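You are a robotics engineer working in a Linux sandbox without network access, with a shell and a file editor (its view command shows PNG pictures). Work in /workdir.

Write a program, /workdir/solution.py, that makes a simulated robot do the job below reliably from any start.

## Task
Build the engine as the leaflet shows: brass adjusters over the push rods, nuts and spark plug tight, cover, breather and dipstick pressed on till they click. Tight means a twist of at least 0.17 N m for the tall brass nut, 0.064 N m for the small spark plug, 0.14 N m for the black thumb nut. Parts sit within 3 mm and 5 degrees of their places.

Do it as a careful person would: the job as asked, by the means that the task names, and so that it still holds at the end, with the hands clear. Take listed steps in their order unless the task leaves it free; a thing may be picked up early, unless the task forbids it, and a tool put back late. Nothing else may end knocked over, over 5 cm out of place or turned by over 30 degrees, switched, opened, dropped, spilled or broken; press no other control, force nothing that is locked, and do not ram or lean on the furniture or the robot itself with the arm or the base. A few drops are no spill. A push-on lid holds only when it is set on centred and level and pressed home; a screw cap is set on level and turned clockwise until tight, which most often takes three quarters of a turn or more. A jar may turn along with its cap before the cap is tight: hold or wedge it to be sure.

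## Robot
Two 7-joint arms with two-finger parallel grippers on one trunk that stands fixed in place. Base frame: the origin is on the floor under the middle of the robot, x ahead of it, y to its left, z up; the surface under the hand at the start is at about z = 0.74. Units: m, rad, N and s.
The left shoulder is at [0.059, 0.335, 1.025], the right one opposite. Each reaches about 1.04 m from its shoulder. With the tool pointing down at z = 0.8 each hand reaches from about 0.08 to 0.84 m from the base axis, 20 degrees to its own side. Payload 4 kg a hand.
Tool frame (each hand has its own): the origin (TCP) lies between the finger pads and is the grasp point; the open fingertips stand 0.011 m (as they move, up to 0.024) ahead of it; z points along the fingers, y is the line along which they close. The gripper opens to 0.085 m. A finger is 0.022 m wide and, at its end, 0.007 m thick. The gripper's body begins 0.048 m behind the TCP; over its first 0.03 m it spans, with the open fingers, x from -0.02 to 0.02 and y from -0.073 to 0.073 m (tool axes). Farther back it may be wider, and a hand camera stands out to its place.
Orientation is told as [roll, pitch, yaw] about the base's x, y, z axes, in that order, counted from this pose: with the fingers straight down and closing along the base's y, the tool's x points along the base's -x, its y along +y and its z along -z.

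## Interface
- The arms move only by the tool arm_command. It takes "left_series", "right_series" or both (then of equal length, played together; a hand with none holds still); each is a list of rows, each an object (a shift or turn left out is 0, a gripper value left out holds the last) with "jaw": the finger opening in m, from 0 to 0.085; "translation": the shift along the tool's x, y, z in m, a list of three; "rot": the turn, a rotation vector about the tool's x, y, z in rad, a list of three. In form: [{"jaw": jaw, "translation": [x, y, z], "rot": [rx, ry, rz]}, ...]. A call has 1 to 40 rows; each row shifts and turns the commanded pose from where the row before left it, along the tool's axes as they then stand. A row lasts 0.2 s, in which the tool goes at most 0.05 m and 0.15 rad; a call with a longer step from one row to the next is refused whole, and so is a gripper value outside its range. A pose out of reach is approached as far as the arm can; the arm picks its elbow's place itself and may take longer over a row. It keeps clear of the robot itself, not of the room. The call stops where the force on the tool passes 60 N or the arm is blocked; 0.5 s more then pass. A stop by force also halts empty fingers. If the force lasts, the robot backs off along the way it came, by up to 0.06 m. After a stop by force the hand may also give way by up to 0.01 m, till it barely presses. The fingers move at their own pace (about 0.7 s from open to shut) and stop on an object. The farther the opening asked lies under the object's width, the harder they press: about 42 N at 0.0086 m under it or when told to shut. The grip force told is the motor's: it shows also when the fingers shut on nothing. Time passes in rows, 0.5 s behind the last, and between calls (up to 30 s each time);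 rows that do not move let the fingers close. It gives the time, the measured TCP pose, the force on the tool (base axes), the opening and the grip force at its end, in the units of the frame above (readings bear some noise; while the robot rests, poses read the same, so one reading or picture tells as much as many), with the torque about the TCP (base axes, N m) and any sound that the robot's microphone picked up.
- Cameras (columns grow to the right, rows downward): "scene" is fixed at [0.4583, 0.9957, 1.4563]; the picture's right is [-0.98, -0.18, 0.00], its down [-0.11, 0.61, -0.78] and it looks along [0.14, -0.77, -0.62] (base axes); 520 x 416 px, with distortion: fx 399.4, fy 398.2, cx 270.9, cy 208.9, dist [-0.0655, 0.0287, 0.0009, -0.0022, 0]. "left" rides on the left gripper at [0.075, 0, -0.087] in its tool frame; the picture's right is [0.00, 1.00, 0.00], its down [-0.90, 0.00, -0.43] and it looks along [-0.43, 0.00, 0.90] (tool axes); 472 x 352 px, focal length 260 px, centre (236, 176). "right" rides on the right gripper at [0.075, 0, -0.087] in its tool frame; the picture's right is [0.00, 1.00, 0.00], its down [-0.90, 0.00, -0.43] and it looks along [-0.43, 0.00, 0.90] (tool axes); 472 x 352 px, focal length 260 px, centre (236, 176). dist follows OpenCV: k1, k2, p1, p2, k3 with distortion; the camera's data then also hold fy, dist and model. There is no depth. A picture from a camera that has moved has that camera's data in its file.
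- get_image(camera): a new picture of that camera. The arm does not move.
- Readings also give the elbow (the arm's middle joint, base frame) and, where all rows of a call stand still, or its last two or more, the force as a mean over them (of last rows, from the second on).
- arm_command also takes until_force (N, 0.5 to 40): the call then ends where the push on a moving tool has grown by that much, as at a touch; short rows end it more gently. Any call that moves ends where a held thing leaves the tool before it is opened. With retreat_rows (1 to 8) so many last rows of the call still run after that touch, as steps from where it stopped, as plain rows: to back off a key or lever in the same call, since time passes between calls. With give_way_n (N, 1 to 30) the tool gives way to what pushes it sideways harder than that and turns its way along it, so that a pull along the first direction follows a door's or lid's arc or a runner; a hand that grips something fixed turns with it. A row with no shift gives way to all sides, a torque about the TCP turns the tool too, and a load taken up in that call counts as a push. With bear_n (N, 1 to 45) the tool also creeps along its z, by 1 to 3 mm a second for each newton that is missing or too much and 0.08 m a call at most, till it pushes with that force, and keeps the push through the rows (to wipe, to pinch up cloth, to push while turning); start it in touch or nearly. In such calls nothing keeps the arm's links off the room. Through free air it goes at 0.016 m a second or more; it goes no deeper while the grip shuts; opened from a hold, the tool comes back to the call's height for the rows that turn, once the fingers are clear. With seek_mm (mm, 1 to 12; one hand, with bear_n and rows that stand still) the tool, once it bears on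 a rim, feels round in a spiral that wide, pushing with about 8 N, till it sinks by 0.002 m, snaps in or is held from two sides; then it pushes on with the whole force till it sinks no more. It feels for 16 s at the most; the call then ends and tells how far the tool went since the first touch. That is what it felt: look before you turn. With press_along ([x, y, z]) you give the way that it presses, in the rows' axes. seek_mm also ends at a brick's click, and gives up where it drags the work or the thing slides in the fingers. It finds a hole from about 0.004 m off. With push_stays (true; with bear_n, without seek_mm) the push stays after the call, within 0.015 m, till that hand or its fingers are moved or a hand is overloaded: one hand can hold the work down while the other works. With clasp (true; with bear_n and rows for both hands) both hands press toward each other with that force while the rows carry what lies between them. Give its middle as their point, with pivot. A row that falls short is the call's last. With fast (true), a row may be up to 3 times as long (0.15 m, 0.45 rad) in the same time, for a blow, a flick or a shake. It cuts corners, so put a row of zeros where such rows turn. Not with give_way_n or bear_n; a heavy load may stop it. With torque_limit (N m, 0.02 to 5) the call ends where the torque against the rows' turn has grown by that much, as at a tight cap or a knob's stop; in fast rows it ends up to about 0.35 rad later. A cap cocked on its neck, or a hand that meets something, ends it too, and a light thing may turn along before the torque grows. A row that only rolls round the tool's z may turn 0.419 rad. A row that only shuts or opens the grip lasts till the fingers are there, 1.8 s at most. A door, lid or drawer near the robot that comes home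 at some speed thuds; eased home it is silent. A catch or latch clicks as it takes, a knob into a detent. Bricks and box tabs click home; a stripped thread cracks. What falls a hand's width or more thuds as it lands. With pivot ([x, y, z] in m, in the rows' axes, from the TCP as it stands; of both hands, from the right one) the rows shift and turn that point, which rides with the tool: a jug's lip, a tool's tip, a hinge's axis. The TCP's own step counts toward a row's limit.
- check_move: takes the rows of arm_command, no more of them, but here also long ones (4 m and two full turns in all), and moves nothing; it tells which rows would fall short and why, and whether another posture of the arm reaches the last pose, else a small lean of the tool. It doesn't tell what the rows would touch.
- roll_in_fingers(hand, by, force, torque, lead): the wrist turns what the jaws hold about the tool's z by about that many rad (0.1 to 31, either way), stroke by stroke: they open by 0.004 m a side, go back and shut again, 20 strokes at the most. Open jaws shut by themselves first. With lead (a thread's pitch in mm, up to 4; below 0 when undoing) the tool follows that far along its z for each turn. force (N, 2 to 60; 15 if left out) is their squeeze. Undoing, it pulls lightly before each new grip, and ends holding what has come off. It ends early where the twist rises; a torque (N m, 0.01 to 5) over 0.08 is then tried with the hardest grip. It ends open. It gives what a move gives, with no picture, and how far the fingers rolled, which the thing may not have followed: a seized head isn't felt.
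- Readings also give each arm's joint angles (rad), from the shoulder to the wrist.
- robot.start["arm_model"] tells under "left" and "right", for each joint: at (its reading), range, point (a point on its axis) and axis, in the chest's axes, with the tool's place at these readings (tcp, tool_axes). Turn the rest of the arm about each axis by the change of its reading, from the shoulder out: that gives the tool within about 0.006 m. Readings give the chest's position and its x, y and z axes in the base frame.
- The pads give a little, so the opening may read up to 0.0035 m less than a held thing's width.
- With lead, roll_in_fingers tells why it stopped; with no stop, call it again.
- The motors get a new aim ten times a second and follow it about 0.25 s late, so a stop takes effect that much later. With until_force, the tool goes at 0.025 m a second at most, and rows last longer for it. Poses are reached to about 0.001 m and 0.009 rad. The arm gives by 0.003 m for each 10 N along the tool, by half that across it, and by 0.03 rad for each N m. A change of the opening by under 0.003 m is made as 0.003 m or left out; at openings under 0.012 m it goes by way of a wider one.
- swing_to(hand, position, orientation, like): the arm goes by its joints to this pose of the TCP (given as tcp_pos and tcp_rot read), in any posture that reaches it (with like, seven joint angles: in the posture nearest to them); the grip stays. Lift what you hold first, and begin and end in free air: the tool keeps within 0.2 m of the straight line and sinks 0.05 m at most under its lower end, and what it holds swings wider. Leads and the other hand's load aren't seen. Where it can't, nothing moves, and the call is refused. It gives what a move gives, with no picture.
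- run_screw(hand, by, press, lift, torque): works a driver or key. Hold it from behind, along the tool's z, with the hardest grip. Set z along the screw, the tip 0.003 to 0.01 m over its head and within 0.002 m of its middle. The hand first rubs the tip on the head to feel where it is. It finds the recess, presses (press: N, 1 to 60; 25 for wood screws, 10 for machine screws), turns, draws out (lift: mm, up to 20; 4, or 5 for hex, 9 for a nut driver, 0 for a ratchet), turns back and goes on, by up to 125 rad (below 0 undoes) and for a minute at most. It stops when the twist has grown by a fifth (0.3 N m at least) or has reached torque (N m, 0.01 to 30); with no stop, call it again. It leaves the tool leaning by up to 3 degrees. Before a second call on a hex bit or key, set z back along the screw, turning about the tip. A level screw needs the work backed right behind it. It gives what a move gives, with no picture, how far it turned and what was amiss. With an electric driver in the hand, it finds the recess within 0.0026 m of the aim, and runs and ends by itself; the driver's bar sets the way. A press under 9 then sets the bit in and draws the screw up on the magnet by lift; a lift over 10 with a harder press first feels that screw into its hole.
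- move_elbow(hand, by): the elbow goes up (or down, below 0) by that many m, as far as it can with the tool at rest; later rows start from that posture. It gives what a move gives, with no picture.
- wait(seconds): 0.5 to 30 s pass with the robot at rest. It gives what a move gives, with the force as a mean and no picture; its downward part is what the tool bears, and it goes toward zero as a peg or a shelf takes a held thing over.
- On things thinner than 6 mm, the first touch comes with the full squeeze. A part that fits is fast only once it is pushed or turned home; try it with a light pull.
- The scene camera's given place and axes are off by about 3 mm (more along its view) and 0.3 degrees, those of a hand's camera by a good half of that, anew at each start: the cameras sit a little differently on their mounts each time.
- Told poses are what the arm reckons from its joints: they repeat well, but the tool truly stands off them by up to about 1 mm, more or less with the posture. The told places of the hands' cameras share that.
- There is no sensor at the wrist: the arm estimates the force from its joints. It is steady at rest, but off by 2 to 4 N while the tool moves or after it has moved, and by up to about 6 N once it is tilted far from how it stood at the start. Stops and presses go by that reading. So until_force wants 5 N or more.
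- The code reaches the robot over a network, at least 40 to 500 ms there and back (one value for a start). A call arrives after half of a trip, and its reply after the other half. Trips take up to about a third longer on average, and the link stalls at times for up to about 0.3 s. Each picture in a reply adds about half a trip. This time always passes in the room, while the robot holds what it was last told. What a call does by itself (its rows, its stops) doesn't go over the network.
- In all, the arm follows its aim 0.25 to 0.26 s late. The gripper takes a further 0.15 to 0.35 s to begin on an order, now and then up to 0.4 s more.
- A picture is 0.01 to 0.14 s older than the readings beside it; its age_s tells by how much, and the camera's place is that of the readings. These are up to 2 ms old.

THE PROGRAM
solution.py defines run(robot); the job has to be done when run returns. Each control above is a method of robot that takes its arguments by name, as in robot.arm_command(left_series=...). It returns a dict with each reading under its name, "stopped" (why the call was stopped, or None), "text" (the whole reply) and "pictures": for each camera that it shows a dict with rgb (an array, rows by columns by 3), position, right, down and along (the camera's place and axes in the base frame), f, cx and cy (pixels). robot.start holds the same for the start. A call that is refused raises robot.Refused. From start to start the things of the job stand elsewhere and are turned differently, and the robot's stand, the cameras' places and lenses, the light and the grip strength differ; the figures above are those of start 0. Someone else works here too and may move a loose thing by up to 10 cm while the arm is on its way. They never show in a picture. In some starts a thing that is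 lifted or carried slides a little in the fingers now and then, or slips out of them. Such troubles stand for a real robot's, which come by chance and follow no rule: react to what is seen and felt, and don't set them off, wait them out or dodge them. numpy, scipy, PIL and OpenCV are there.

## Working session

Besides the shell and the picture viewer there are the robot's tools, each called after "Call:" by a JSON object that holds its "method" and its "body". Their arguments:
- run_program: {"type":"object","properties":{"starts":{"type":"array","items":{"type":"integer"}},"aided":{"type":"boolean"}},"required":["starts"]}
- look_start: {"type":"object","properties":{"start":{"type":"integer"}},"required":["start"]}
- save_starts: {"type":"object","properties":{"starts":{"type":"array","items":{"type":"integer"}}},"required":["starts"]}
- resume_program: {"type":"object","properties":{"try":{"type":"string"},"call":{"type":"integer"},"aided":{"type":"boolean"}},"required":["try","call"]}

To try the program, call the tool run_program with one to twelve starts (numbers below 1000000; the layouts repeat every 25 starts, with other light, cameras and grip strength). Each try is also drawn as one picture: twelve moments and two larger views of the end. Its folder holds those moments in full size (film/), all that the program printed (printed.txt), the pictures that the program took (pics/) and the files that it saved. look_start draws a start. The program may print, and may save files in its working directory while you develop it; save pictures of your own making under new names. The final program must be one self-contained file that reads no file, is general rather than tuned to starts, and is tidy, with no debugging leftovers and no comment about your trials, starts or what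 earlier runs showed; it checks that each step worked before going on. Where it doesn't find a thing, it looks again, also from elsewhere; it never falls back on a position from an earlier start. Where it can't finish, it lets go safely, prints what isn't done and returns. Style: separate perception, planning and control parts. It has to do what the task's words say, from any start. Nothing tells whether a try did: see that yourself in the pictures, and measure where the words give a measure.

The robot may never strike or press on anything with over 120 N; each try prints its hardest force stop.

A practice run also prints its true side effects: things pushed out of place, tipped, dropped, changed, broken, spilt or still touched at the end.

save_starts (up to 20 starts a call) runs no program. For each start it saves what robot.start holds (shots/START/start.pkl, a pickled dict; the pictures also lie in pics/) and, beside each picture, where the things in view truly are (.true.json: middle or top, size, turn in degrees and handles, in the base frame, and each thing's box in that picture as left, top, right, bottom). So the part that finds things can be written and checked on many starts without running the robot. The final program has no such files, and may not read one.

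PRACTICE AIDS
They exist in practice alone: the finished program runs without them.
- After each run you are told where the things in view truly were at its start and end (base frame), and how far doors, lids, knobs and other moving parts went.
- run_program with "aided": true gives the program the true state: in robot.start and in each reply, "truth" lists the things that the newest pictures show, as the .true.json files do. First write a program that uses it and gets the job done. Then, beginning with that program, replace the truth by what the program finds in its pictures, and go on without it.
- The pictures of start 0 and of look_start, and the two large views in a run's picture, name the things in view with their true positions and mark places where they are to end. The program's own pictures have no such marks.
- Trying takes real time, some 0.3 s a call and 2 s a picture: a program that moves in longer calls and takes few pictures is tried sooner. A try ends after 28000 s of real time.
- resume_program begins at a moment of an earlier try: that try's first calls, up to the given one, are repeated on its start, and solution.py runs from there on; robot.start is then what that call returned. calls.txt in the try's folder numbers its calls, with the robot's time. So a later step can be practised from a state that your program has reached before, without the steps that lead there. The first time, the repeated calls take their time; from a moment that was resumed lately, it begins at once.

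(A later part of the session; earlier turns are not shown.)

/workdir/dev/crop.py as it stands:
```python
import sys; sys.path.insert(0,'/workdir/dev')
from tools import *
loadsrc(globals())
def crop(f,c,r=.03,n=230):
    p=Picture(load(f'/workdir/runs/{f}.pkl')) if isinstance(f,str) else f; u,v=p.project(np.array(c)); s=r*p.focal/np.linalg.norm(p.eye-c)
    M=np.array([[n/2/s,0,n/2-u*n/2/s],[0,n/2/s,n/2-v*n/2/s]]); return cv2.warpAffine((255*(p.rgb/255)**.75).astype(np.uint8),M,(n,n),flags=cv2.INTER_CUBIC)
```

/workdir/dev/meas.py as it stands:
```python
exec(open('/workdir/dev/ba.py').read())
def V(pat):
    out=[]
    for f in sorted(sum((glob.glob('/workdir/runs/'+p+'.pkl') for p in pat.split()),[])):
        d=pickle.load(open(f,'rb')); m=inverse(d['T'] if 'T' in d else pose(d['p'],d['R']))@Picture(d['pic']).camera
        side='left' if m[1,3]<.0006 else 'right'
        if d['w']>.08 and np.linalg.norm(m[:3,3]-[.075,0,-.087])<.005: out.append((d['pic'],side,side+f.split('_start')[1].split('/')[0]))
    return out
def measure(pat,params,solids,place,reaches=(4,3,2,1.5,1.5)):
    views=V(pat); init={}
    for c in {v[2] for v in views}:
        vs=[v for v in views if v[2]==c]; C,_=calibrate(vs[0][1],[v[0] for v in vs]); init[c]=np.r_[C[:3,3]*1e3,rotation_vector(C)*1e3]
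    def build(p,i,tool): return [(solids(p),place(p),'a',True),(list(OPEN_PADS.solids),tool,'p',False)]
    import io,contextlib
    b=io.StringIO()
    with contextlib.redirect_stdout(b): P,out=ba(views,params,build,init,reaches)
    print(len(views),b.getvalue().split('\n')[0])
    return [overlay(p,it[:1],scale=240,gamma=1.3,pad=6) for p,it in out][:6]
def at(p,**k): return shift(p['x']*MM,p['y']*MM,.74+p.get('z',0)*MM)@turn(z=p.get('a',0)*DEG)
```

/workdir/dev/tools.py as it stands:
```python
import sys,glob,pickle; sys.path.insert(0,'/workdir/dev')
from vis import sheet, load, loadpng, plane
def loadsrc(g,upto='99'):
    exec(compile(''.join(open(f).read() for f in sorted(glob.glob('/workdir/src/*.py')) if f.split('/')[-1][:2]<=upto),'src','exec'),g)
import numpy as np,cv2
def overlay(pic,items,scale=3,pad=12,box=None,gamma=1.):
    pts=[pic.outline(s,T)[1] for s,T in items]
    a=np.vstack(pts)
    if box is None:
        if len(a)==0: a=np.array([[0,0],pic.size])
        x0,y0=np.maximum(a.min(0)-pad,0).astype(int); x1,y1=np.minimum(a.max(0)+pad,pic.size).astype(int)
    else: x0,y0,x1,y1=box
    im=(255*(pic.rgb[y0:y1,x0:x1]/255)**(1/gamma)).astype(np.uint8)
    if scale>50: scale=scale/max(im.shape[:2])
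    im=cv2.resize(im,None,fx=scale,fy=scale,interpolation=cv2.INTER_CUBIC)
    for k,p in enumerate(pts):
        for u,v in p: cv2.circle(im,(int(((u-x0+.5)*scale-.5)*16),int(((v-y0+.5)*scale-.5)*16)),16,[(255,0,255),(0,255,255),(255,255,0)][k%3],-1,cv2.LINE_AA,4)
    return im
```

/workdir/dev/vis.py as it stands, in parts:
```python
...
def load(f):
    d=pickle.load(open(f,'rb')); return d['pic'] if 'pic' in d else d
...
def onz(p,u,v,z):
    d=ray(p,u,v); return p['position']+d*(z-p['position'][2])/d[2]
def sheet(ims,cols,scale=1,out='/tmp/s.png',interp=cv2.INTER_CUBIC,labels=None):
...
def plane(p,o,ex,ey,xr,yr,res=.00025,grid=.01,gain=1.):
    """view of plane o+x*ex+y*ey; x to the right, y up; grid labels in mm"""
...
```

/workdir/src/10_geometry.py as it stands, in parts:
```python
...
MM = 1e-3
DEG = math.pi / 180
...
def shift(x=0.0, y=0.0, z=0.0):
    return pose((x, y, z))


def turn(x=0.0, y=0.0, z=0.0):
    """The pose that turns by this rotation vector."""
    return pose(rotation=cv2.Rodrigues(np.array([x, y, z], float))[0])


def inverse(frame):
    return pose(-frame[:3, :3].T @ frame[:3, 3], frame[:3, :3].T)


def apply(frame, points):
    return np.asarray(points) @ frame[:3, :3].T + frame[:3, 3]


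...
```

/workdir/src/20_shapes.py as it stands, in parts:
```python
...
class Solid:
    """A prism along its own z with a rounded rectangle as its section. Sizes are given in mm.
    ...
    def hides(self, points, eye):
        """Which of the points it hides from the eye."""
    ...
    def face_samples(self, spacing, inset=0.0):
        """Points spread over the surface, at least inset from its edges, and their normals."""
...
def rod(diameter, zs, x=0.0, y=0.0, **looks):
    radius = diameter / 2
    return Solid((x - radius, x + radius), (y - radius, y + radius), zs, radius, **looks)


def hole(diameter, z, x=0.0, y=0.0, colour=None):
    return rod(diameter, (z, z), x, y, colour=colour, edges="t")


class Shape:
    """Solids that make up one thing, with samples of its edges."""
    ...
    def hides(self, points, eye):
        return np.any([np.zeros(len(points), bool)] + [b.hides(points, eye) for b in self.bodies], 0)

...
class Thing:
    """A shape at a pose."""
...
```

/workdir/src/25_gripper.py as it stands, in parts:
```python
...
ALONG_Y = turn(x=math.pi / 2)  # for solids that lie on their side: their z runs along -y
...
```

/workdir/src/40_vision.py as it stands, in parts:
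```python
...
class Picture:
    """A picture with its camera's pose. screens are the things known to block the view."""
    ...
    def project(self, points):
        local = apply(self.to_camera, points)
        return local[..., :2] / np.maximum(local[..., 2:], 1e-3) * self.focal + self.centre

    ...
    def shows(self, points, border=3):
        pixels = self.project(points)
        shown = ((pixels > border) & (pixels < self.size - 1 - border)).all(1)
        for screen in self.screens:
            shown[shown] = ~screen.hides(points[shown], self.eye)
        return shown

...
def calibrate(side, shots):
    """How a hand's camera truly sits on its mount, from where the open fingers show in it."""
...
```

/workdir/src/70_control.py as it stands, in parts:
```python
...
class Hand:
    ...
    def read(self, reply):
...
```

View /tmp/s.png

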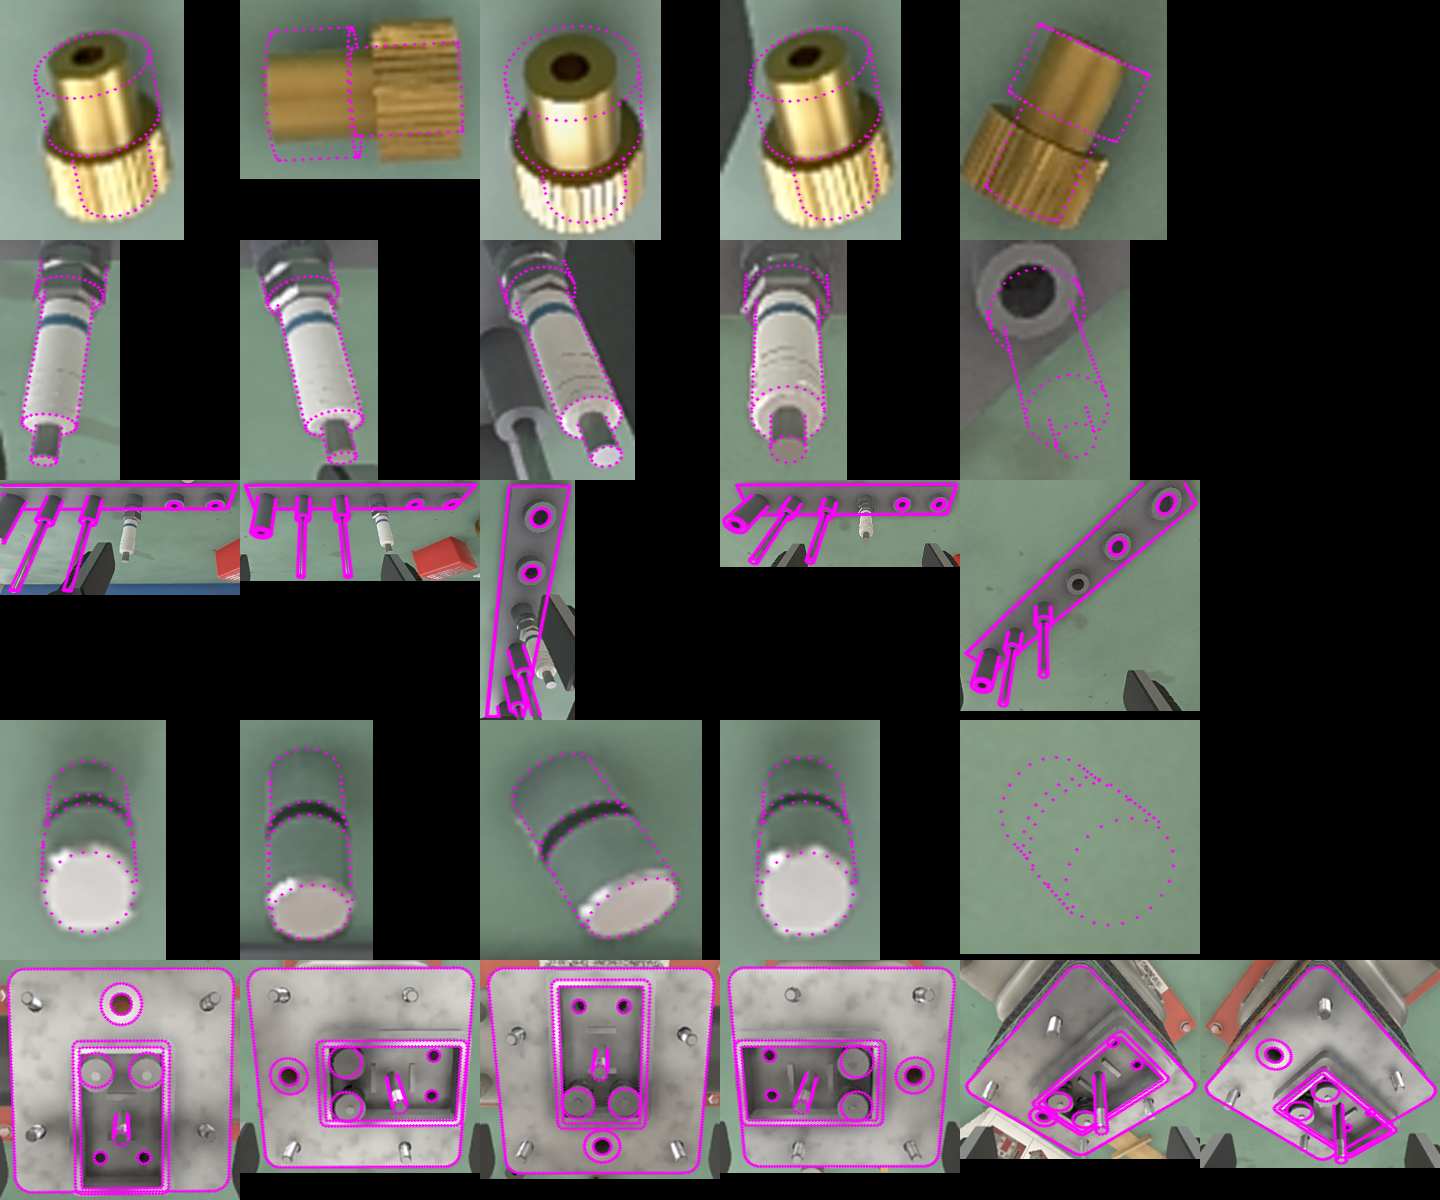

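```bash
cd /workdir && cat > /tmp/e.py <<'E'
exec(open('/workdir/dev/meas.py').read())
measure('020_start25/nut 004_start0/nut_* 004_start0/follower_0 009_start0/fol0',dict(x=(588,2),y=(-217.5,2),a=(94,4),z=(11,.01),t=(0,3),d=(14,1),D=(22,1),l=(16,2),L=(30,.01)),lambda p:[rod(p['d'],(0,p['l'])),rod(p['D'],(p['l'],p['L']))],lambda p:at(p)@turn(y=(-90+p['t'])*DEG)@shift(z=-.015),(5,4,3,2,1.5,1.5))
st,v=pickle.load(open(f'/workdir/runs/033_start104/survey.pkl','rb'))
ims=[v[k]['pic']['rgb'] for k in(4,5,6,9)]
p=load('/workdir/runs/018_start25/finned.pkl'); ims.append(p['rgb'])
for k in range(6):
    p=Picture(load(f'/workdir/runs/018_start25/stack_{k}.pkl')); print(k,p.project(np.array([.7,.335,.752])))
for f in glob.glob('/workdir/runs/0[12]*_start25/*.pkl')+glob.glob('/workdir/runs/03[012]*_start25/*.pkl'):
    if int(f.split('/')[-2][:3])<15: continue
    p=Picture(load(f))
    if p.shows(np.array([[.7,.335,.752]]),40).all(): print(f[14:],p.project(np.array([.7,.335,.752])).round(),p.eye.round(2))
ims.append(load('/workdir/runs/018_start25/copper.pkl')['rgb'])
sheet(ims,3)
E
python /tmp/e.py
```

```text
5 x=587.47(0.26) y=-217.62(0.32) a=93.73(0.32) z=11.00(0.01) t=1.22(0.48) d=14.76(0.13) D=22.09(0.15) l=16.85(0.11) L=30.00(0.01)
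0 [25.62441284 38.6992165 ]
1 [136.1022034 307.3214405]
2 [414.89710142 245.84142156]
3 [ 387.95155999 -115.77006893]
4 [275.05166342 233.83486923]
5 [ 15.74436062 132.24640194]
017_start25/yellow.pkl [230. 171.] [0.7  0.29 0.94]
017_start25/yellowh.pkl [111. 280.] [0.51 0.03 1.04]
015_start25/yellow.pkl [230. 172.] [0.7  0.29 0.94]
015_start25/yellowh.pkl [112. 281.] [0.51 0.03 1.03]
015_start25/copperin.pkl [101. 303.] [0.51 0.03 1.  ]
015_start25/copperh.pkl [109. 282.] [0.51 0.03 1.03]
018_start25/stack_4.pkl [275. 234.] [0.49 0.03 1.02]
018_start25/stack_2.pkl [415. 246.] [0.52 0.1  1.05]
018_start25/stack_1.pkl [136. 307.] [0.56 0.06 1.05]
018_start25/copperh.pkl [112. 282.] [0.51 0.03 1.04]
031_start25/coverh.pkl [ 84. 118.] [0.55 0.1  1.14]
032_start25/coveron_1.pkl [137. 289.] [0.55 0.06 1.09]
032_start25/coveron_2.pkl [397. 241.] [0.51 0.1  1.09]
032_start25/coveron_0.pkl [50. 41.] [0.56 0.1  1.1 ]
032_start25/coveron_4.pkl [267. 219.] [0.48 0.03 1.06]
```

View /tmp/s.png

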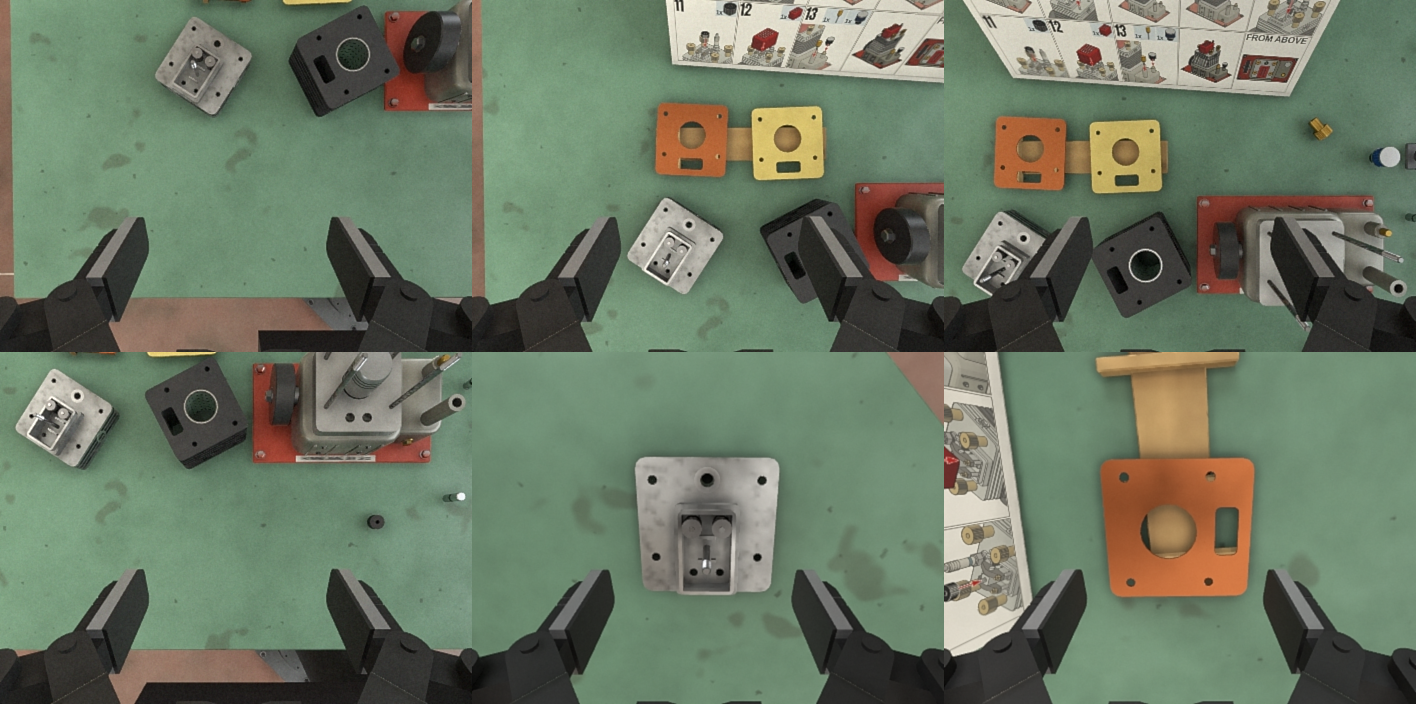

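```bash
cd /workdir && cat > /tmp/e.py <<'E'
exec(open('/workdir/dev/crop.py').read())
ims=[]
for f in ('032_start25/coveron_1','032_start25/coveron_4','031_start25/coverh'):
    d=load(f'/workdir/runs/{f}.pkl')
    ims.append(plane(d,[.7,.4,.752],[0,-1,0],[1,0,0],(-.15,.15),(-.07,.07),res=.0004,grid=.02))
sheet(ims,2)
from vis import tri,onz
# leaflet corners from survey
st,v=pickle.load(open(f'/workdir/runs/033_start104/survey.pkl','rb'))
print(onz(v[6]['pic'],1013-944,78,.74),onz(v[6]['pic'],1291-944,96,.74),onz(v[5]['pic'],672-472,65,.74))
E
python /tmp/e.py
```

```text
[0.86811508 0.5567661  0.74      ] [0.84075273 0.13049458 0.74      ] [0.86826577 0.55520606 0.74      ]
```

View /tmp/s.png

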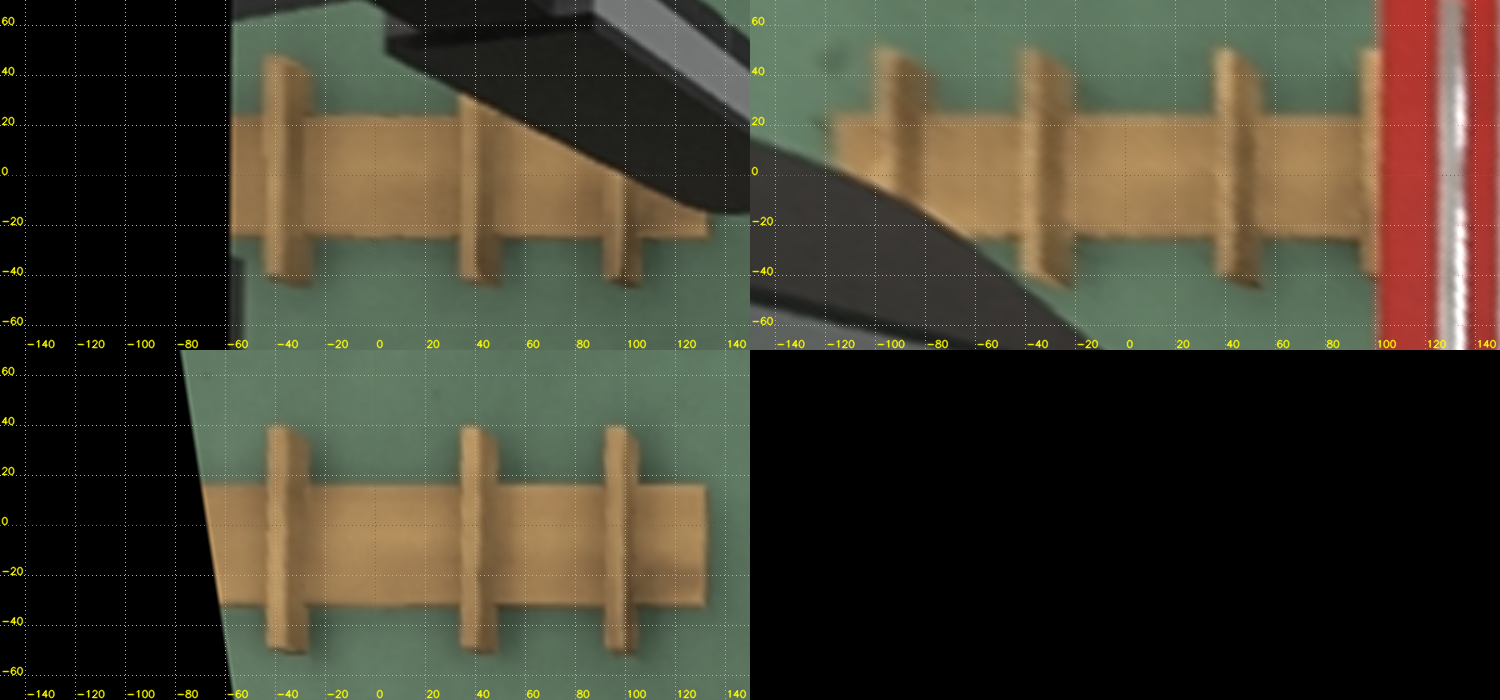

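```bash
cd /workdir
cat > src/30_parts.py <<'E'


# --- The kit. A part's frame has its origin under the middle of its bore or axis, and lies
# --- parallel to the engine's once the part is fitted: z up, the push rods toward -x.

TABLE = 0.74
STUDS = [(x, y) for x in (30, -30) for y in (40, -40)]
VALVE_LINES = (10.5, -10.5)
ROCKER_STUD, PLUG_HOLE, OIL_TUBE, NIPPLE = (-22, 0), (30, 0), (-32, -108), (30, -108)


def flange(zs, **looks):
    return Solid((-60, 46), (-52, 52), zs, 8, **looks)


def plate(height, colour, *marks):
    """A flange with the bore, the push rods' window and the holes for the studs."""
    return Shape(flange((0, height), colour=colour, edges="t"), hole(41.3, height), *marks,
                 Solid((-51.3, -34.7), (-18.2, 18.2), (height, height), 3, edges="t"),
                 *[hole(6.5, height, x, y) for x, y in STUDS], spacing=2.5)


def walls(xs, ys, zs, thickness):
    spans = [((x, x + thickness), ys) for x in (xs[0], xs[1] - thickness)]
    spans += [(xs, (y, y + thickness)) for y in (ys[0], ys[1] - thickness)]
    return [Solid(*span, zs, colour="metal", edges="") for span in spans]


CRANKCASE = Shape(
    Solid((-79, 70), (-143, 124), (0, 6), colour="red", edges="tb"),
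    Solid((-68, 58), (-62, 62), (6, 70), 14, "metal", ""),
    Solid((-54, 54), (-128, -50), (6, 46), 12, "metal", ""),
    flange((70, 80), colour="metal", edges="t"),
    rod(40.5, (80, 117), colour="metal", edges="ts"),
    rod(73.5, (-101.7, -77.7), 0, 46.7, colour="black", frame=ALONG_Y),
    rod(20, (-110, -62), 0, 46.7, edges="", frame=ALONG_Y),
    rod(19.8, (46, 94.7), *OIL_TUBE, edges="ts"), hole(10.7, 94.7, *OIL_TUBE),
    rod(18, (46, 68), *NIPPLE, edges="ts"), rod(9.6, (68, 80), *NIPPLE, edges=""),
    *[hole(10.7, 80, -43, y) for y in VALVE_LINES],
    *[rod(11, (6, 12), x, y, edges="") for x in (-69, 60) for y in (-133, 114)],
    *[rod(5.5, (80, 177), x, y, edges="ts") for x, y in STUDS], spacing=3)
SOCKETS = [(105, 20, 12.3, 14), (63, 20, 12.3, 14), (21, 18, 10.5, 17),
           (-21, 14.5, 6.5, 33), (-63, 14.5, 6.5, 33), (-105, 20, 11.5, 51)]
RACK = Shape(Solid((-20.2, 20.2), (-124, 124), (0, 3.5), colour="slate", edges="t"),
             *[solid for y, outside, inside, top in SOCKETS for solid in (
                 rod(outside, (3.5, top), 0, y, edges="ts" if top > 20 else ""), hole(inside, top, 0, y))],
             spacing=2.5)
GASKET_REST = Shape(Solid((-24, 24), (-126, 126), (0, 2), colour="wood", edges="t"),
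                    *[Solid((-45, 45), (y - 4, y + 4), (2, 12), colour="wood", edges="t")
                      for y in (-97, -39, 39, 97)], spacing=4)
LEAFLET = Shape(Solid((0, 304), (-213, 213), (-2, 0), colour="white", edges="t", frame=turn(y=-60 * DEG)),
                spacing=8)

FOLLOWER = Shape(rod(11, (0, 12), colour="metal", edges="bs"), rod(11.5, (12, 14.7), colour="black", edges="tb"),
                 rod(11.5, (14.7, 27), colour="metal", edges="s"), rod(10.7, (27, 28), colour="metal", edges="t"),
                 spacing=1)
BASE_GASKET = plate(1.5, "yellow")
HEAD_GASKET = plate(1.5, "copper")
BARREL = plate(56, "black", hole(44.5, 56))
HEAD = Shape(flange((0, 26), colour="metal", edges="t"), *[hole(6.5, 26, x, y) for x, y in STUDS],
             hole(9.5, 26, *PLUG_HOLE), hole(19, 26, *PLUG_HOLE), rod(5.5, (26, 69), *ROCKER_STUD, edges="ts"),
             *walls((-58, 14), (-24, 24), (26, 34), 4), *walls((-54.6, 10.6), (-20.5, 20.5), (26, 41.5), 2.7),
             Solid((-54.6, 10.6), (-20.5, 20.5), (41.5, 41.5), 3, "metal", "t"),
             Solid((-51.9, 7.9), (-17.8, 17.8), (41.5, 41.5), 1, "metal", "t"),
             *[solid for y in VALVE_LINES for solid in (hole(6, 26, -43, y), rod(15, (26, 41), 0, y, edges="t"))],
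             spacing=2.5)
NUT = Shape(rod(14.7, (0, 16.9), colour="yellow"), rod(22, (16.9, 30), colour="yellow"), hole(5.7, 30), spacing=1.2)
SPARK_PLUG = Shape(rod(10, (0, 10), edges="bs"), rod(17, (10, 21), colour="metal", edges="s"),
                   rod(12.4, (21, 57), colour="white", edges="ts"), rod(5.8, (57, 66), colour="metal", edges="ts"))
PUSH_ROD = Shape(rod(5.7, (0, 92), colour="metal"))
ROCKER = Shape(Solid((-8.1, 8.1), (-6.6, 6.6), (0, 32.3), 1.5, "metal", "t"), hole(5.9, 32.3),
               *[Solid(xs, (y - 3.8, y + 3.8), (-8, 0), colour="black", edges="t", frame=shift(z=0.030) @ turn(y=slope))
                 for y in VALVE_LINES for xs, slope in (((-25, 1), -0.2), ((-1, 24), 0.2))],
               *[rod(7.8, (25, 30.4), -20.5, y, colour="yellow", edges="t") for y in VALVE_LINES], spacing=1.2)
THUMB_NUT = Shape(rod(14, (0, 3.5), colour="black", edges="b"), rod(21.7, (3.5, 14), colour="black"), hole(5.8, 14),
                  spacing=1.2)
COVER = Shape(Solid((-35.6, 35.6), (-23.7, 23.7), (0, 43), 4, "red"),
              *[Solid((-27, 27), (y - 1.5, y + 1.5), (43, 45), edges="t") for y in (-12, -4, 4, 12)], spacing=2.5)
DIPSTICK = Shape(rod(4.5, (0, 35), colour="metal", edges="s"), rod(11, (35, 44), colour="black", edges="s"),
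                 rod(19.3, (44, 63), colour="yellow"), spacing=1.2)
BREATHER = Shape(rod(17.4, (0, 10), colour="black", edges="bs"), rod(28.7, (10, 13), edges=""),
                 rod(27.9, (13, 26), colour="blue", edges="bs"), rod(28.7, (26, 29.2), colour="metal", edges="t"),
                 spacing=1.2)
E
cat > dev/truthlib.py <<'E'
SH={'follower':(FOLLOWER,0),'base gasket':(BASE_GASKET,7),'head gasket':(HEAD_GASKET,7),'barrel':(BARREL,7),'cylinder head':(HEAD,7),'brass nut':(NUT,0),'plug':(SPARK_PLUG,0),'push rod':(PUSH_ROD,0),'rocker assembly':(ROCKER,.5),'thumb':(THUMB_NUT,0),'cover':(COVER,0),'dipstick':(DIPSTICK,0),'breather':(BREATHER,0)}
def true_things(lists):
    T={}
    for l in lists:
        for t in l or []:
            if not any(k[0]==t['name'] and np.linalg.norm(np.subtract(k[1],t['centre']))<.004 for k in T): T[(t['name'],tuple(t['centre']))]=t
    out=[]
    for t in T.values():
        k=[k for k in SH if k in t['name']]
        if not k: continue
        s,dx=SH[k[0]]
        if t['tilt']>45: P=shift(*t['centre'])@turn(z=t['yaw']*DEG)@turn(y=-90*DEG)@shift(*-s.middle)
        else: P=shift(*t['centre'][:2],t['foot_top_z'][0])@turn(z=(t['yaw']+90)*DEG)@shift(x=dx*MM)
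        out.append((k[0],s,P))
    return out
def survey(s):
    st,v=pickle.load(open(f'/workdir/runs/033_start{s}/survey.pkl','rb'))
    return st,v,true_things([o['truth'] for o in v]+[st['truth']])
E
cat > /tmp/e.py <<'E'
exec(open('/workdir/dev/crop.py').read()); exec(open('/workdir/dev/truthlib.py').read())
np.set_printoptions(suppress=True,linewidth=200,precision=2)
S={}
scr=Shape(Solid((-14,14),(38,75),(-60,14)),Solid((-14,14),(-75,-38),(-60,14)),spacing=50)
for s in range(100,112):
    st,v,things=survey(s); mats=[]
    for o in v:
        C,_=calibrate(o['side'],[o['pic']]) if o in(v[0],v[4]) else (C,0)
        p=Picture(o['pic'],C,[Thing(scr,o['T'])]); L=np.log(p.rgb+8); rgb=p.rgb
        g=(rgb[...,1]>rgb[...,0]*1.08)&(rgb[...,1]>rgb[...,2]*1.02); m=np.median(L[g],0); mats.append(m)
        F=L-m; F=np.dstack([F[...,0]-F[...,1],F[...,2]-F[...,1],F[...,1]])
        S.setdefault('mat',[]).append(F[g][::200])
        for name,sh,P in things:
            for so in sh.solids:
                if so.colour and so.half[2]:
                    pts,n=so.face_samples(.003,.0015); e=apply(inverse(P),p.eye); ok=(n@P[2,:3]>.7); pts=pts[ok]
                    pts=pts[~sh.hides(pts,e)]; pts=apply(P,pts); pts=pts[p.shows(pts)]
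                    u=np.rint(p.project(pts)).astype(int); S.setdefault(name+':'+so.colour,[]).append(F[u[:,1],u[:,0]])
        for name,pt in (('rack',[things[[t[0] for t in things].index('plug')][2][:3,3]+[dx,dy,-.004] for dx in(-.015,.015) for dy in(.021,.063,.042)]),('plate',[things[[t[0] for t in things].index('plug')][2][:3,3]+[-.13+dx,.299+dy,0] for dx in(-.045,.045,-.06) for dy in(.09,.1)]),('wood',[things[[t[0] for t in things].index('plug')][2][:3,3]+[dx,.599+dy,-.005] for dx in(-.015,0,.015) for dy in(-.003,.003)])):
            pts=np.array(pt); pts=pts[p.shows(pts)]; u=np.rint(p.project(pts)).astype(int); S.setdefault(name,[]).append(F[u[:,1],u[:,0]])
    m=np.array(mats); print(s,np.exp(m.mean(0)).round(),'r,b',(m[:,0]-m[:,1]).mean().round(2),(m[:,2]-m[:,1]).mean().round(2),(m[:,0]-m[:,1]).std().round(3),m[:,1].std().round(2))
for k,v in S.items():
    v=np.vstack(v)
    if len(v): print('%-24s'%k,len(v),*['%s %s'%(n,np.percentile(v[:,i],[10,50,90])) for i,n in enumerate('rbv')])
E
sed -i 's/if o in(v\[0\],v\[4\])/if (o is v[0] or o is v[4])/' /tmp/e.py; python /tmp/e.py; python -c "
import pickle
st,v=pickle.load(open('/workdir/runs/033_start101/survey.pkl','rb'))
print([t for o in v for t in o['truth'] if 'dip' in t['name']][:1])"
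```

```text
100 [ 97. 119.  99.] r,b -0.21 -0.18 0.009 0.07
101 [106. 131. 106.] r,b -0.21 -0.21 0.009 0.05
102 [105. 133. 115.] r,b -0.24 -0.14 0.009 0.05
103 [ 90. 109.  94.] r,b -0.19 -0.15 0.009 0.08
104 [115. 146. 120.] r,b -0.24 -0.19 0.007 0.05
105 [ 98. 124. 103.] r,b -0.24 -0.18 0.004 0.04
106 [ 98. 121. 100.] r,b -0.21 -0.19 0.017 0.03
107 [100. 124. 100.] r,b -0.22 -0.21 0.018 0.07
108 [ 87. 110.  92.] r,b -0.23 -0.18 0.007 0.04
109 [ 88. 108.  91.] r,b -0.2 -0.17 0.019 0.06
110 [ 81. 102.  86.] r,b -0.23 -0.17 0.009 0.07
111 [103. 124. 100.] r,b -0.19 -0.22 0.019 0.07
mat                      60246 r [-0.02  0.    0.03] b [-0.02  0.    0.03] v [-0.16  0.    0.09]
follower:metal           416 r [0.22 0.25 0.28] b [0.11 0.13 0.18] v [0.01 0.3  0.55]
push rod:metal           51 r [0.21 0.22 0.25] b [0.13 0.15 0.17] v [-0.07  0.16  0.35]
base gasket:yellow       50903 r [0.32 0.34 0.44] b [-0.38 -0.35 -0.25] v [-0.28  0.34  0.39]
barrel:black             43677 r [0.1  0.24 0.27] b [0.05 0.15 0.18] v [-1.17 -0.67 -0.56]
head gasket:copper       36846 r [0.44 0.78 0.81] b [-0.38 -0.33 -0.19] v [-0.61 -0.3  -0.15]
cylinder head:metal      28548 r [0.23 0.25 0.28] b [0.11 0.14 0.17] v [-0.22  0.14  0.31]
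rocker assembly:metal    483 r [0.22 0.25 0.29] b [0.07 0.14 0.18] v [-1.32  0.02  0.32]
rocker assembly:black    3749 r [0.18 0.27 0.32] b [0.02 0.09 0.14] v [-0.87 -0.66 -0.25]
rocker assembly:yellow   156 r [0.41 0.47 0.54] b [-0.92 -0.45 -0.33] v [-0.49 -0.13  0.08]
brass nut:yellow         9809 r [0.31 0.45 0.51] b [-0.69 -0.48 -0.23] v [-0.41 -0.1   0.34]
plug:metal               104 r [0.18 0.23 0.27] b [0.1  0.14 0.19] v [-0.5   0.03  0.38]
plug:white               82 r [0.24 0.26 0.27] b [0.1  0.12 0.15] v [0.08 0.29 0.45]
thumb:black              1365 r [0.2  0.25 0.3 ] b [0.08 0.13 0.17] v [-1.29 -0.75 -0.56]
cover:red                7892 r [0.61 1.14 1.37] b [0.05 0.1  0.15] v [-0.79 -0.61 -0.04]
breather:metal           741 r [0.22 0.26 0.28] b [0.11 0.14 0.17] v [-0.04  0.33  0.48]
dipstick:metal           288 r [0.1  0.19 0.22] b [0.05 0.13 0.17] v [-0.27  0.03  0.34]
dipstick:black           70 r [0.11 0.23 0.41] b [-0.54  0.04  0.15] v [-0.85 -0.51  0.03]
dipstick:yellow          336 r [0.35 0.43 0.46] b [-1.08 -0.86 -0.41] v [0.04 0.27 0.44]
rack                     301 r [0.19 0.22 0.25] b [0.15 0.18 0.2 ] v [-0.47 -0.37 -0.27]
plate                    374 r [0.27 0.95 1.07] b [-0.07 -0.01  0.14] v [-1.06 -0.72 -0.48]
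wood                     302 r [0.43 0.45 0.47] b [-0.26 -0.23 -0.2 ] v [-0.2  -0.06  0.02]
[{'name': 'yellow dipstick', 'centre': [0.553, -0.206, 0.749], 'size': [0.019, 0.019, 0.064], 'yaw': 26.0, 'tilt': 90, 'foot_top_z': [0.74, 0.759]}]
```

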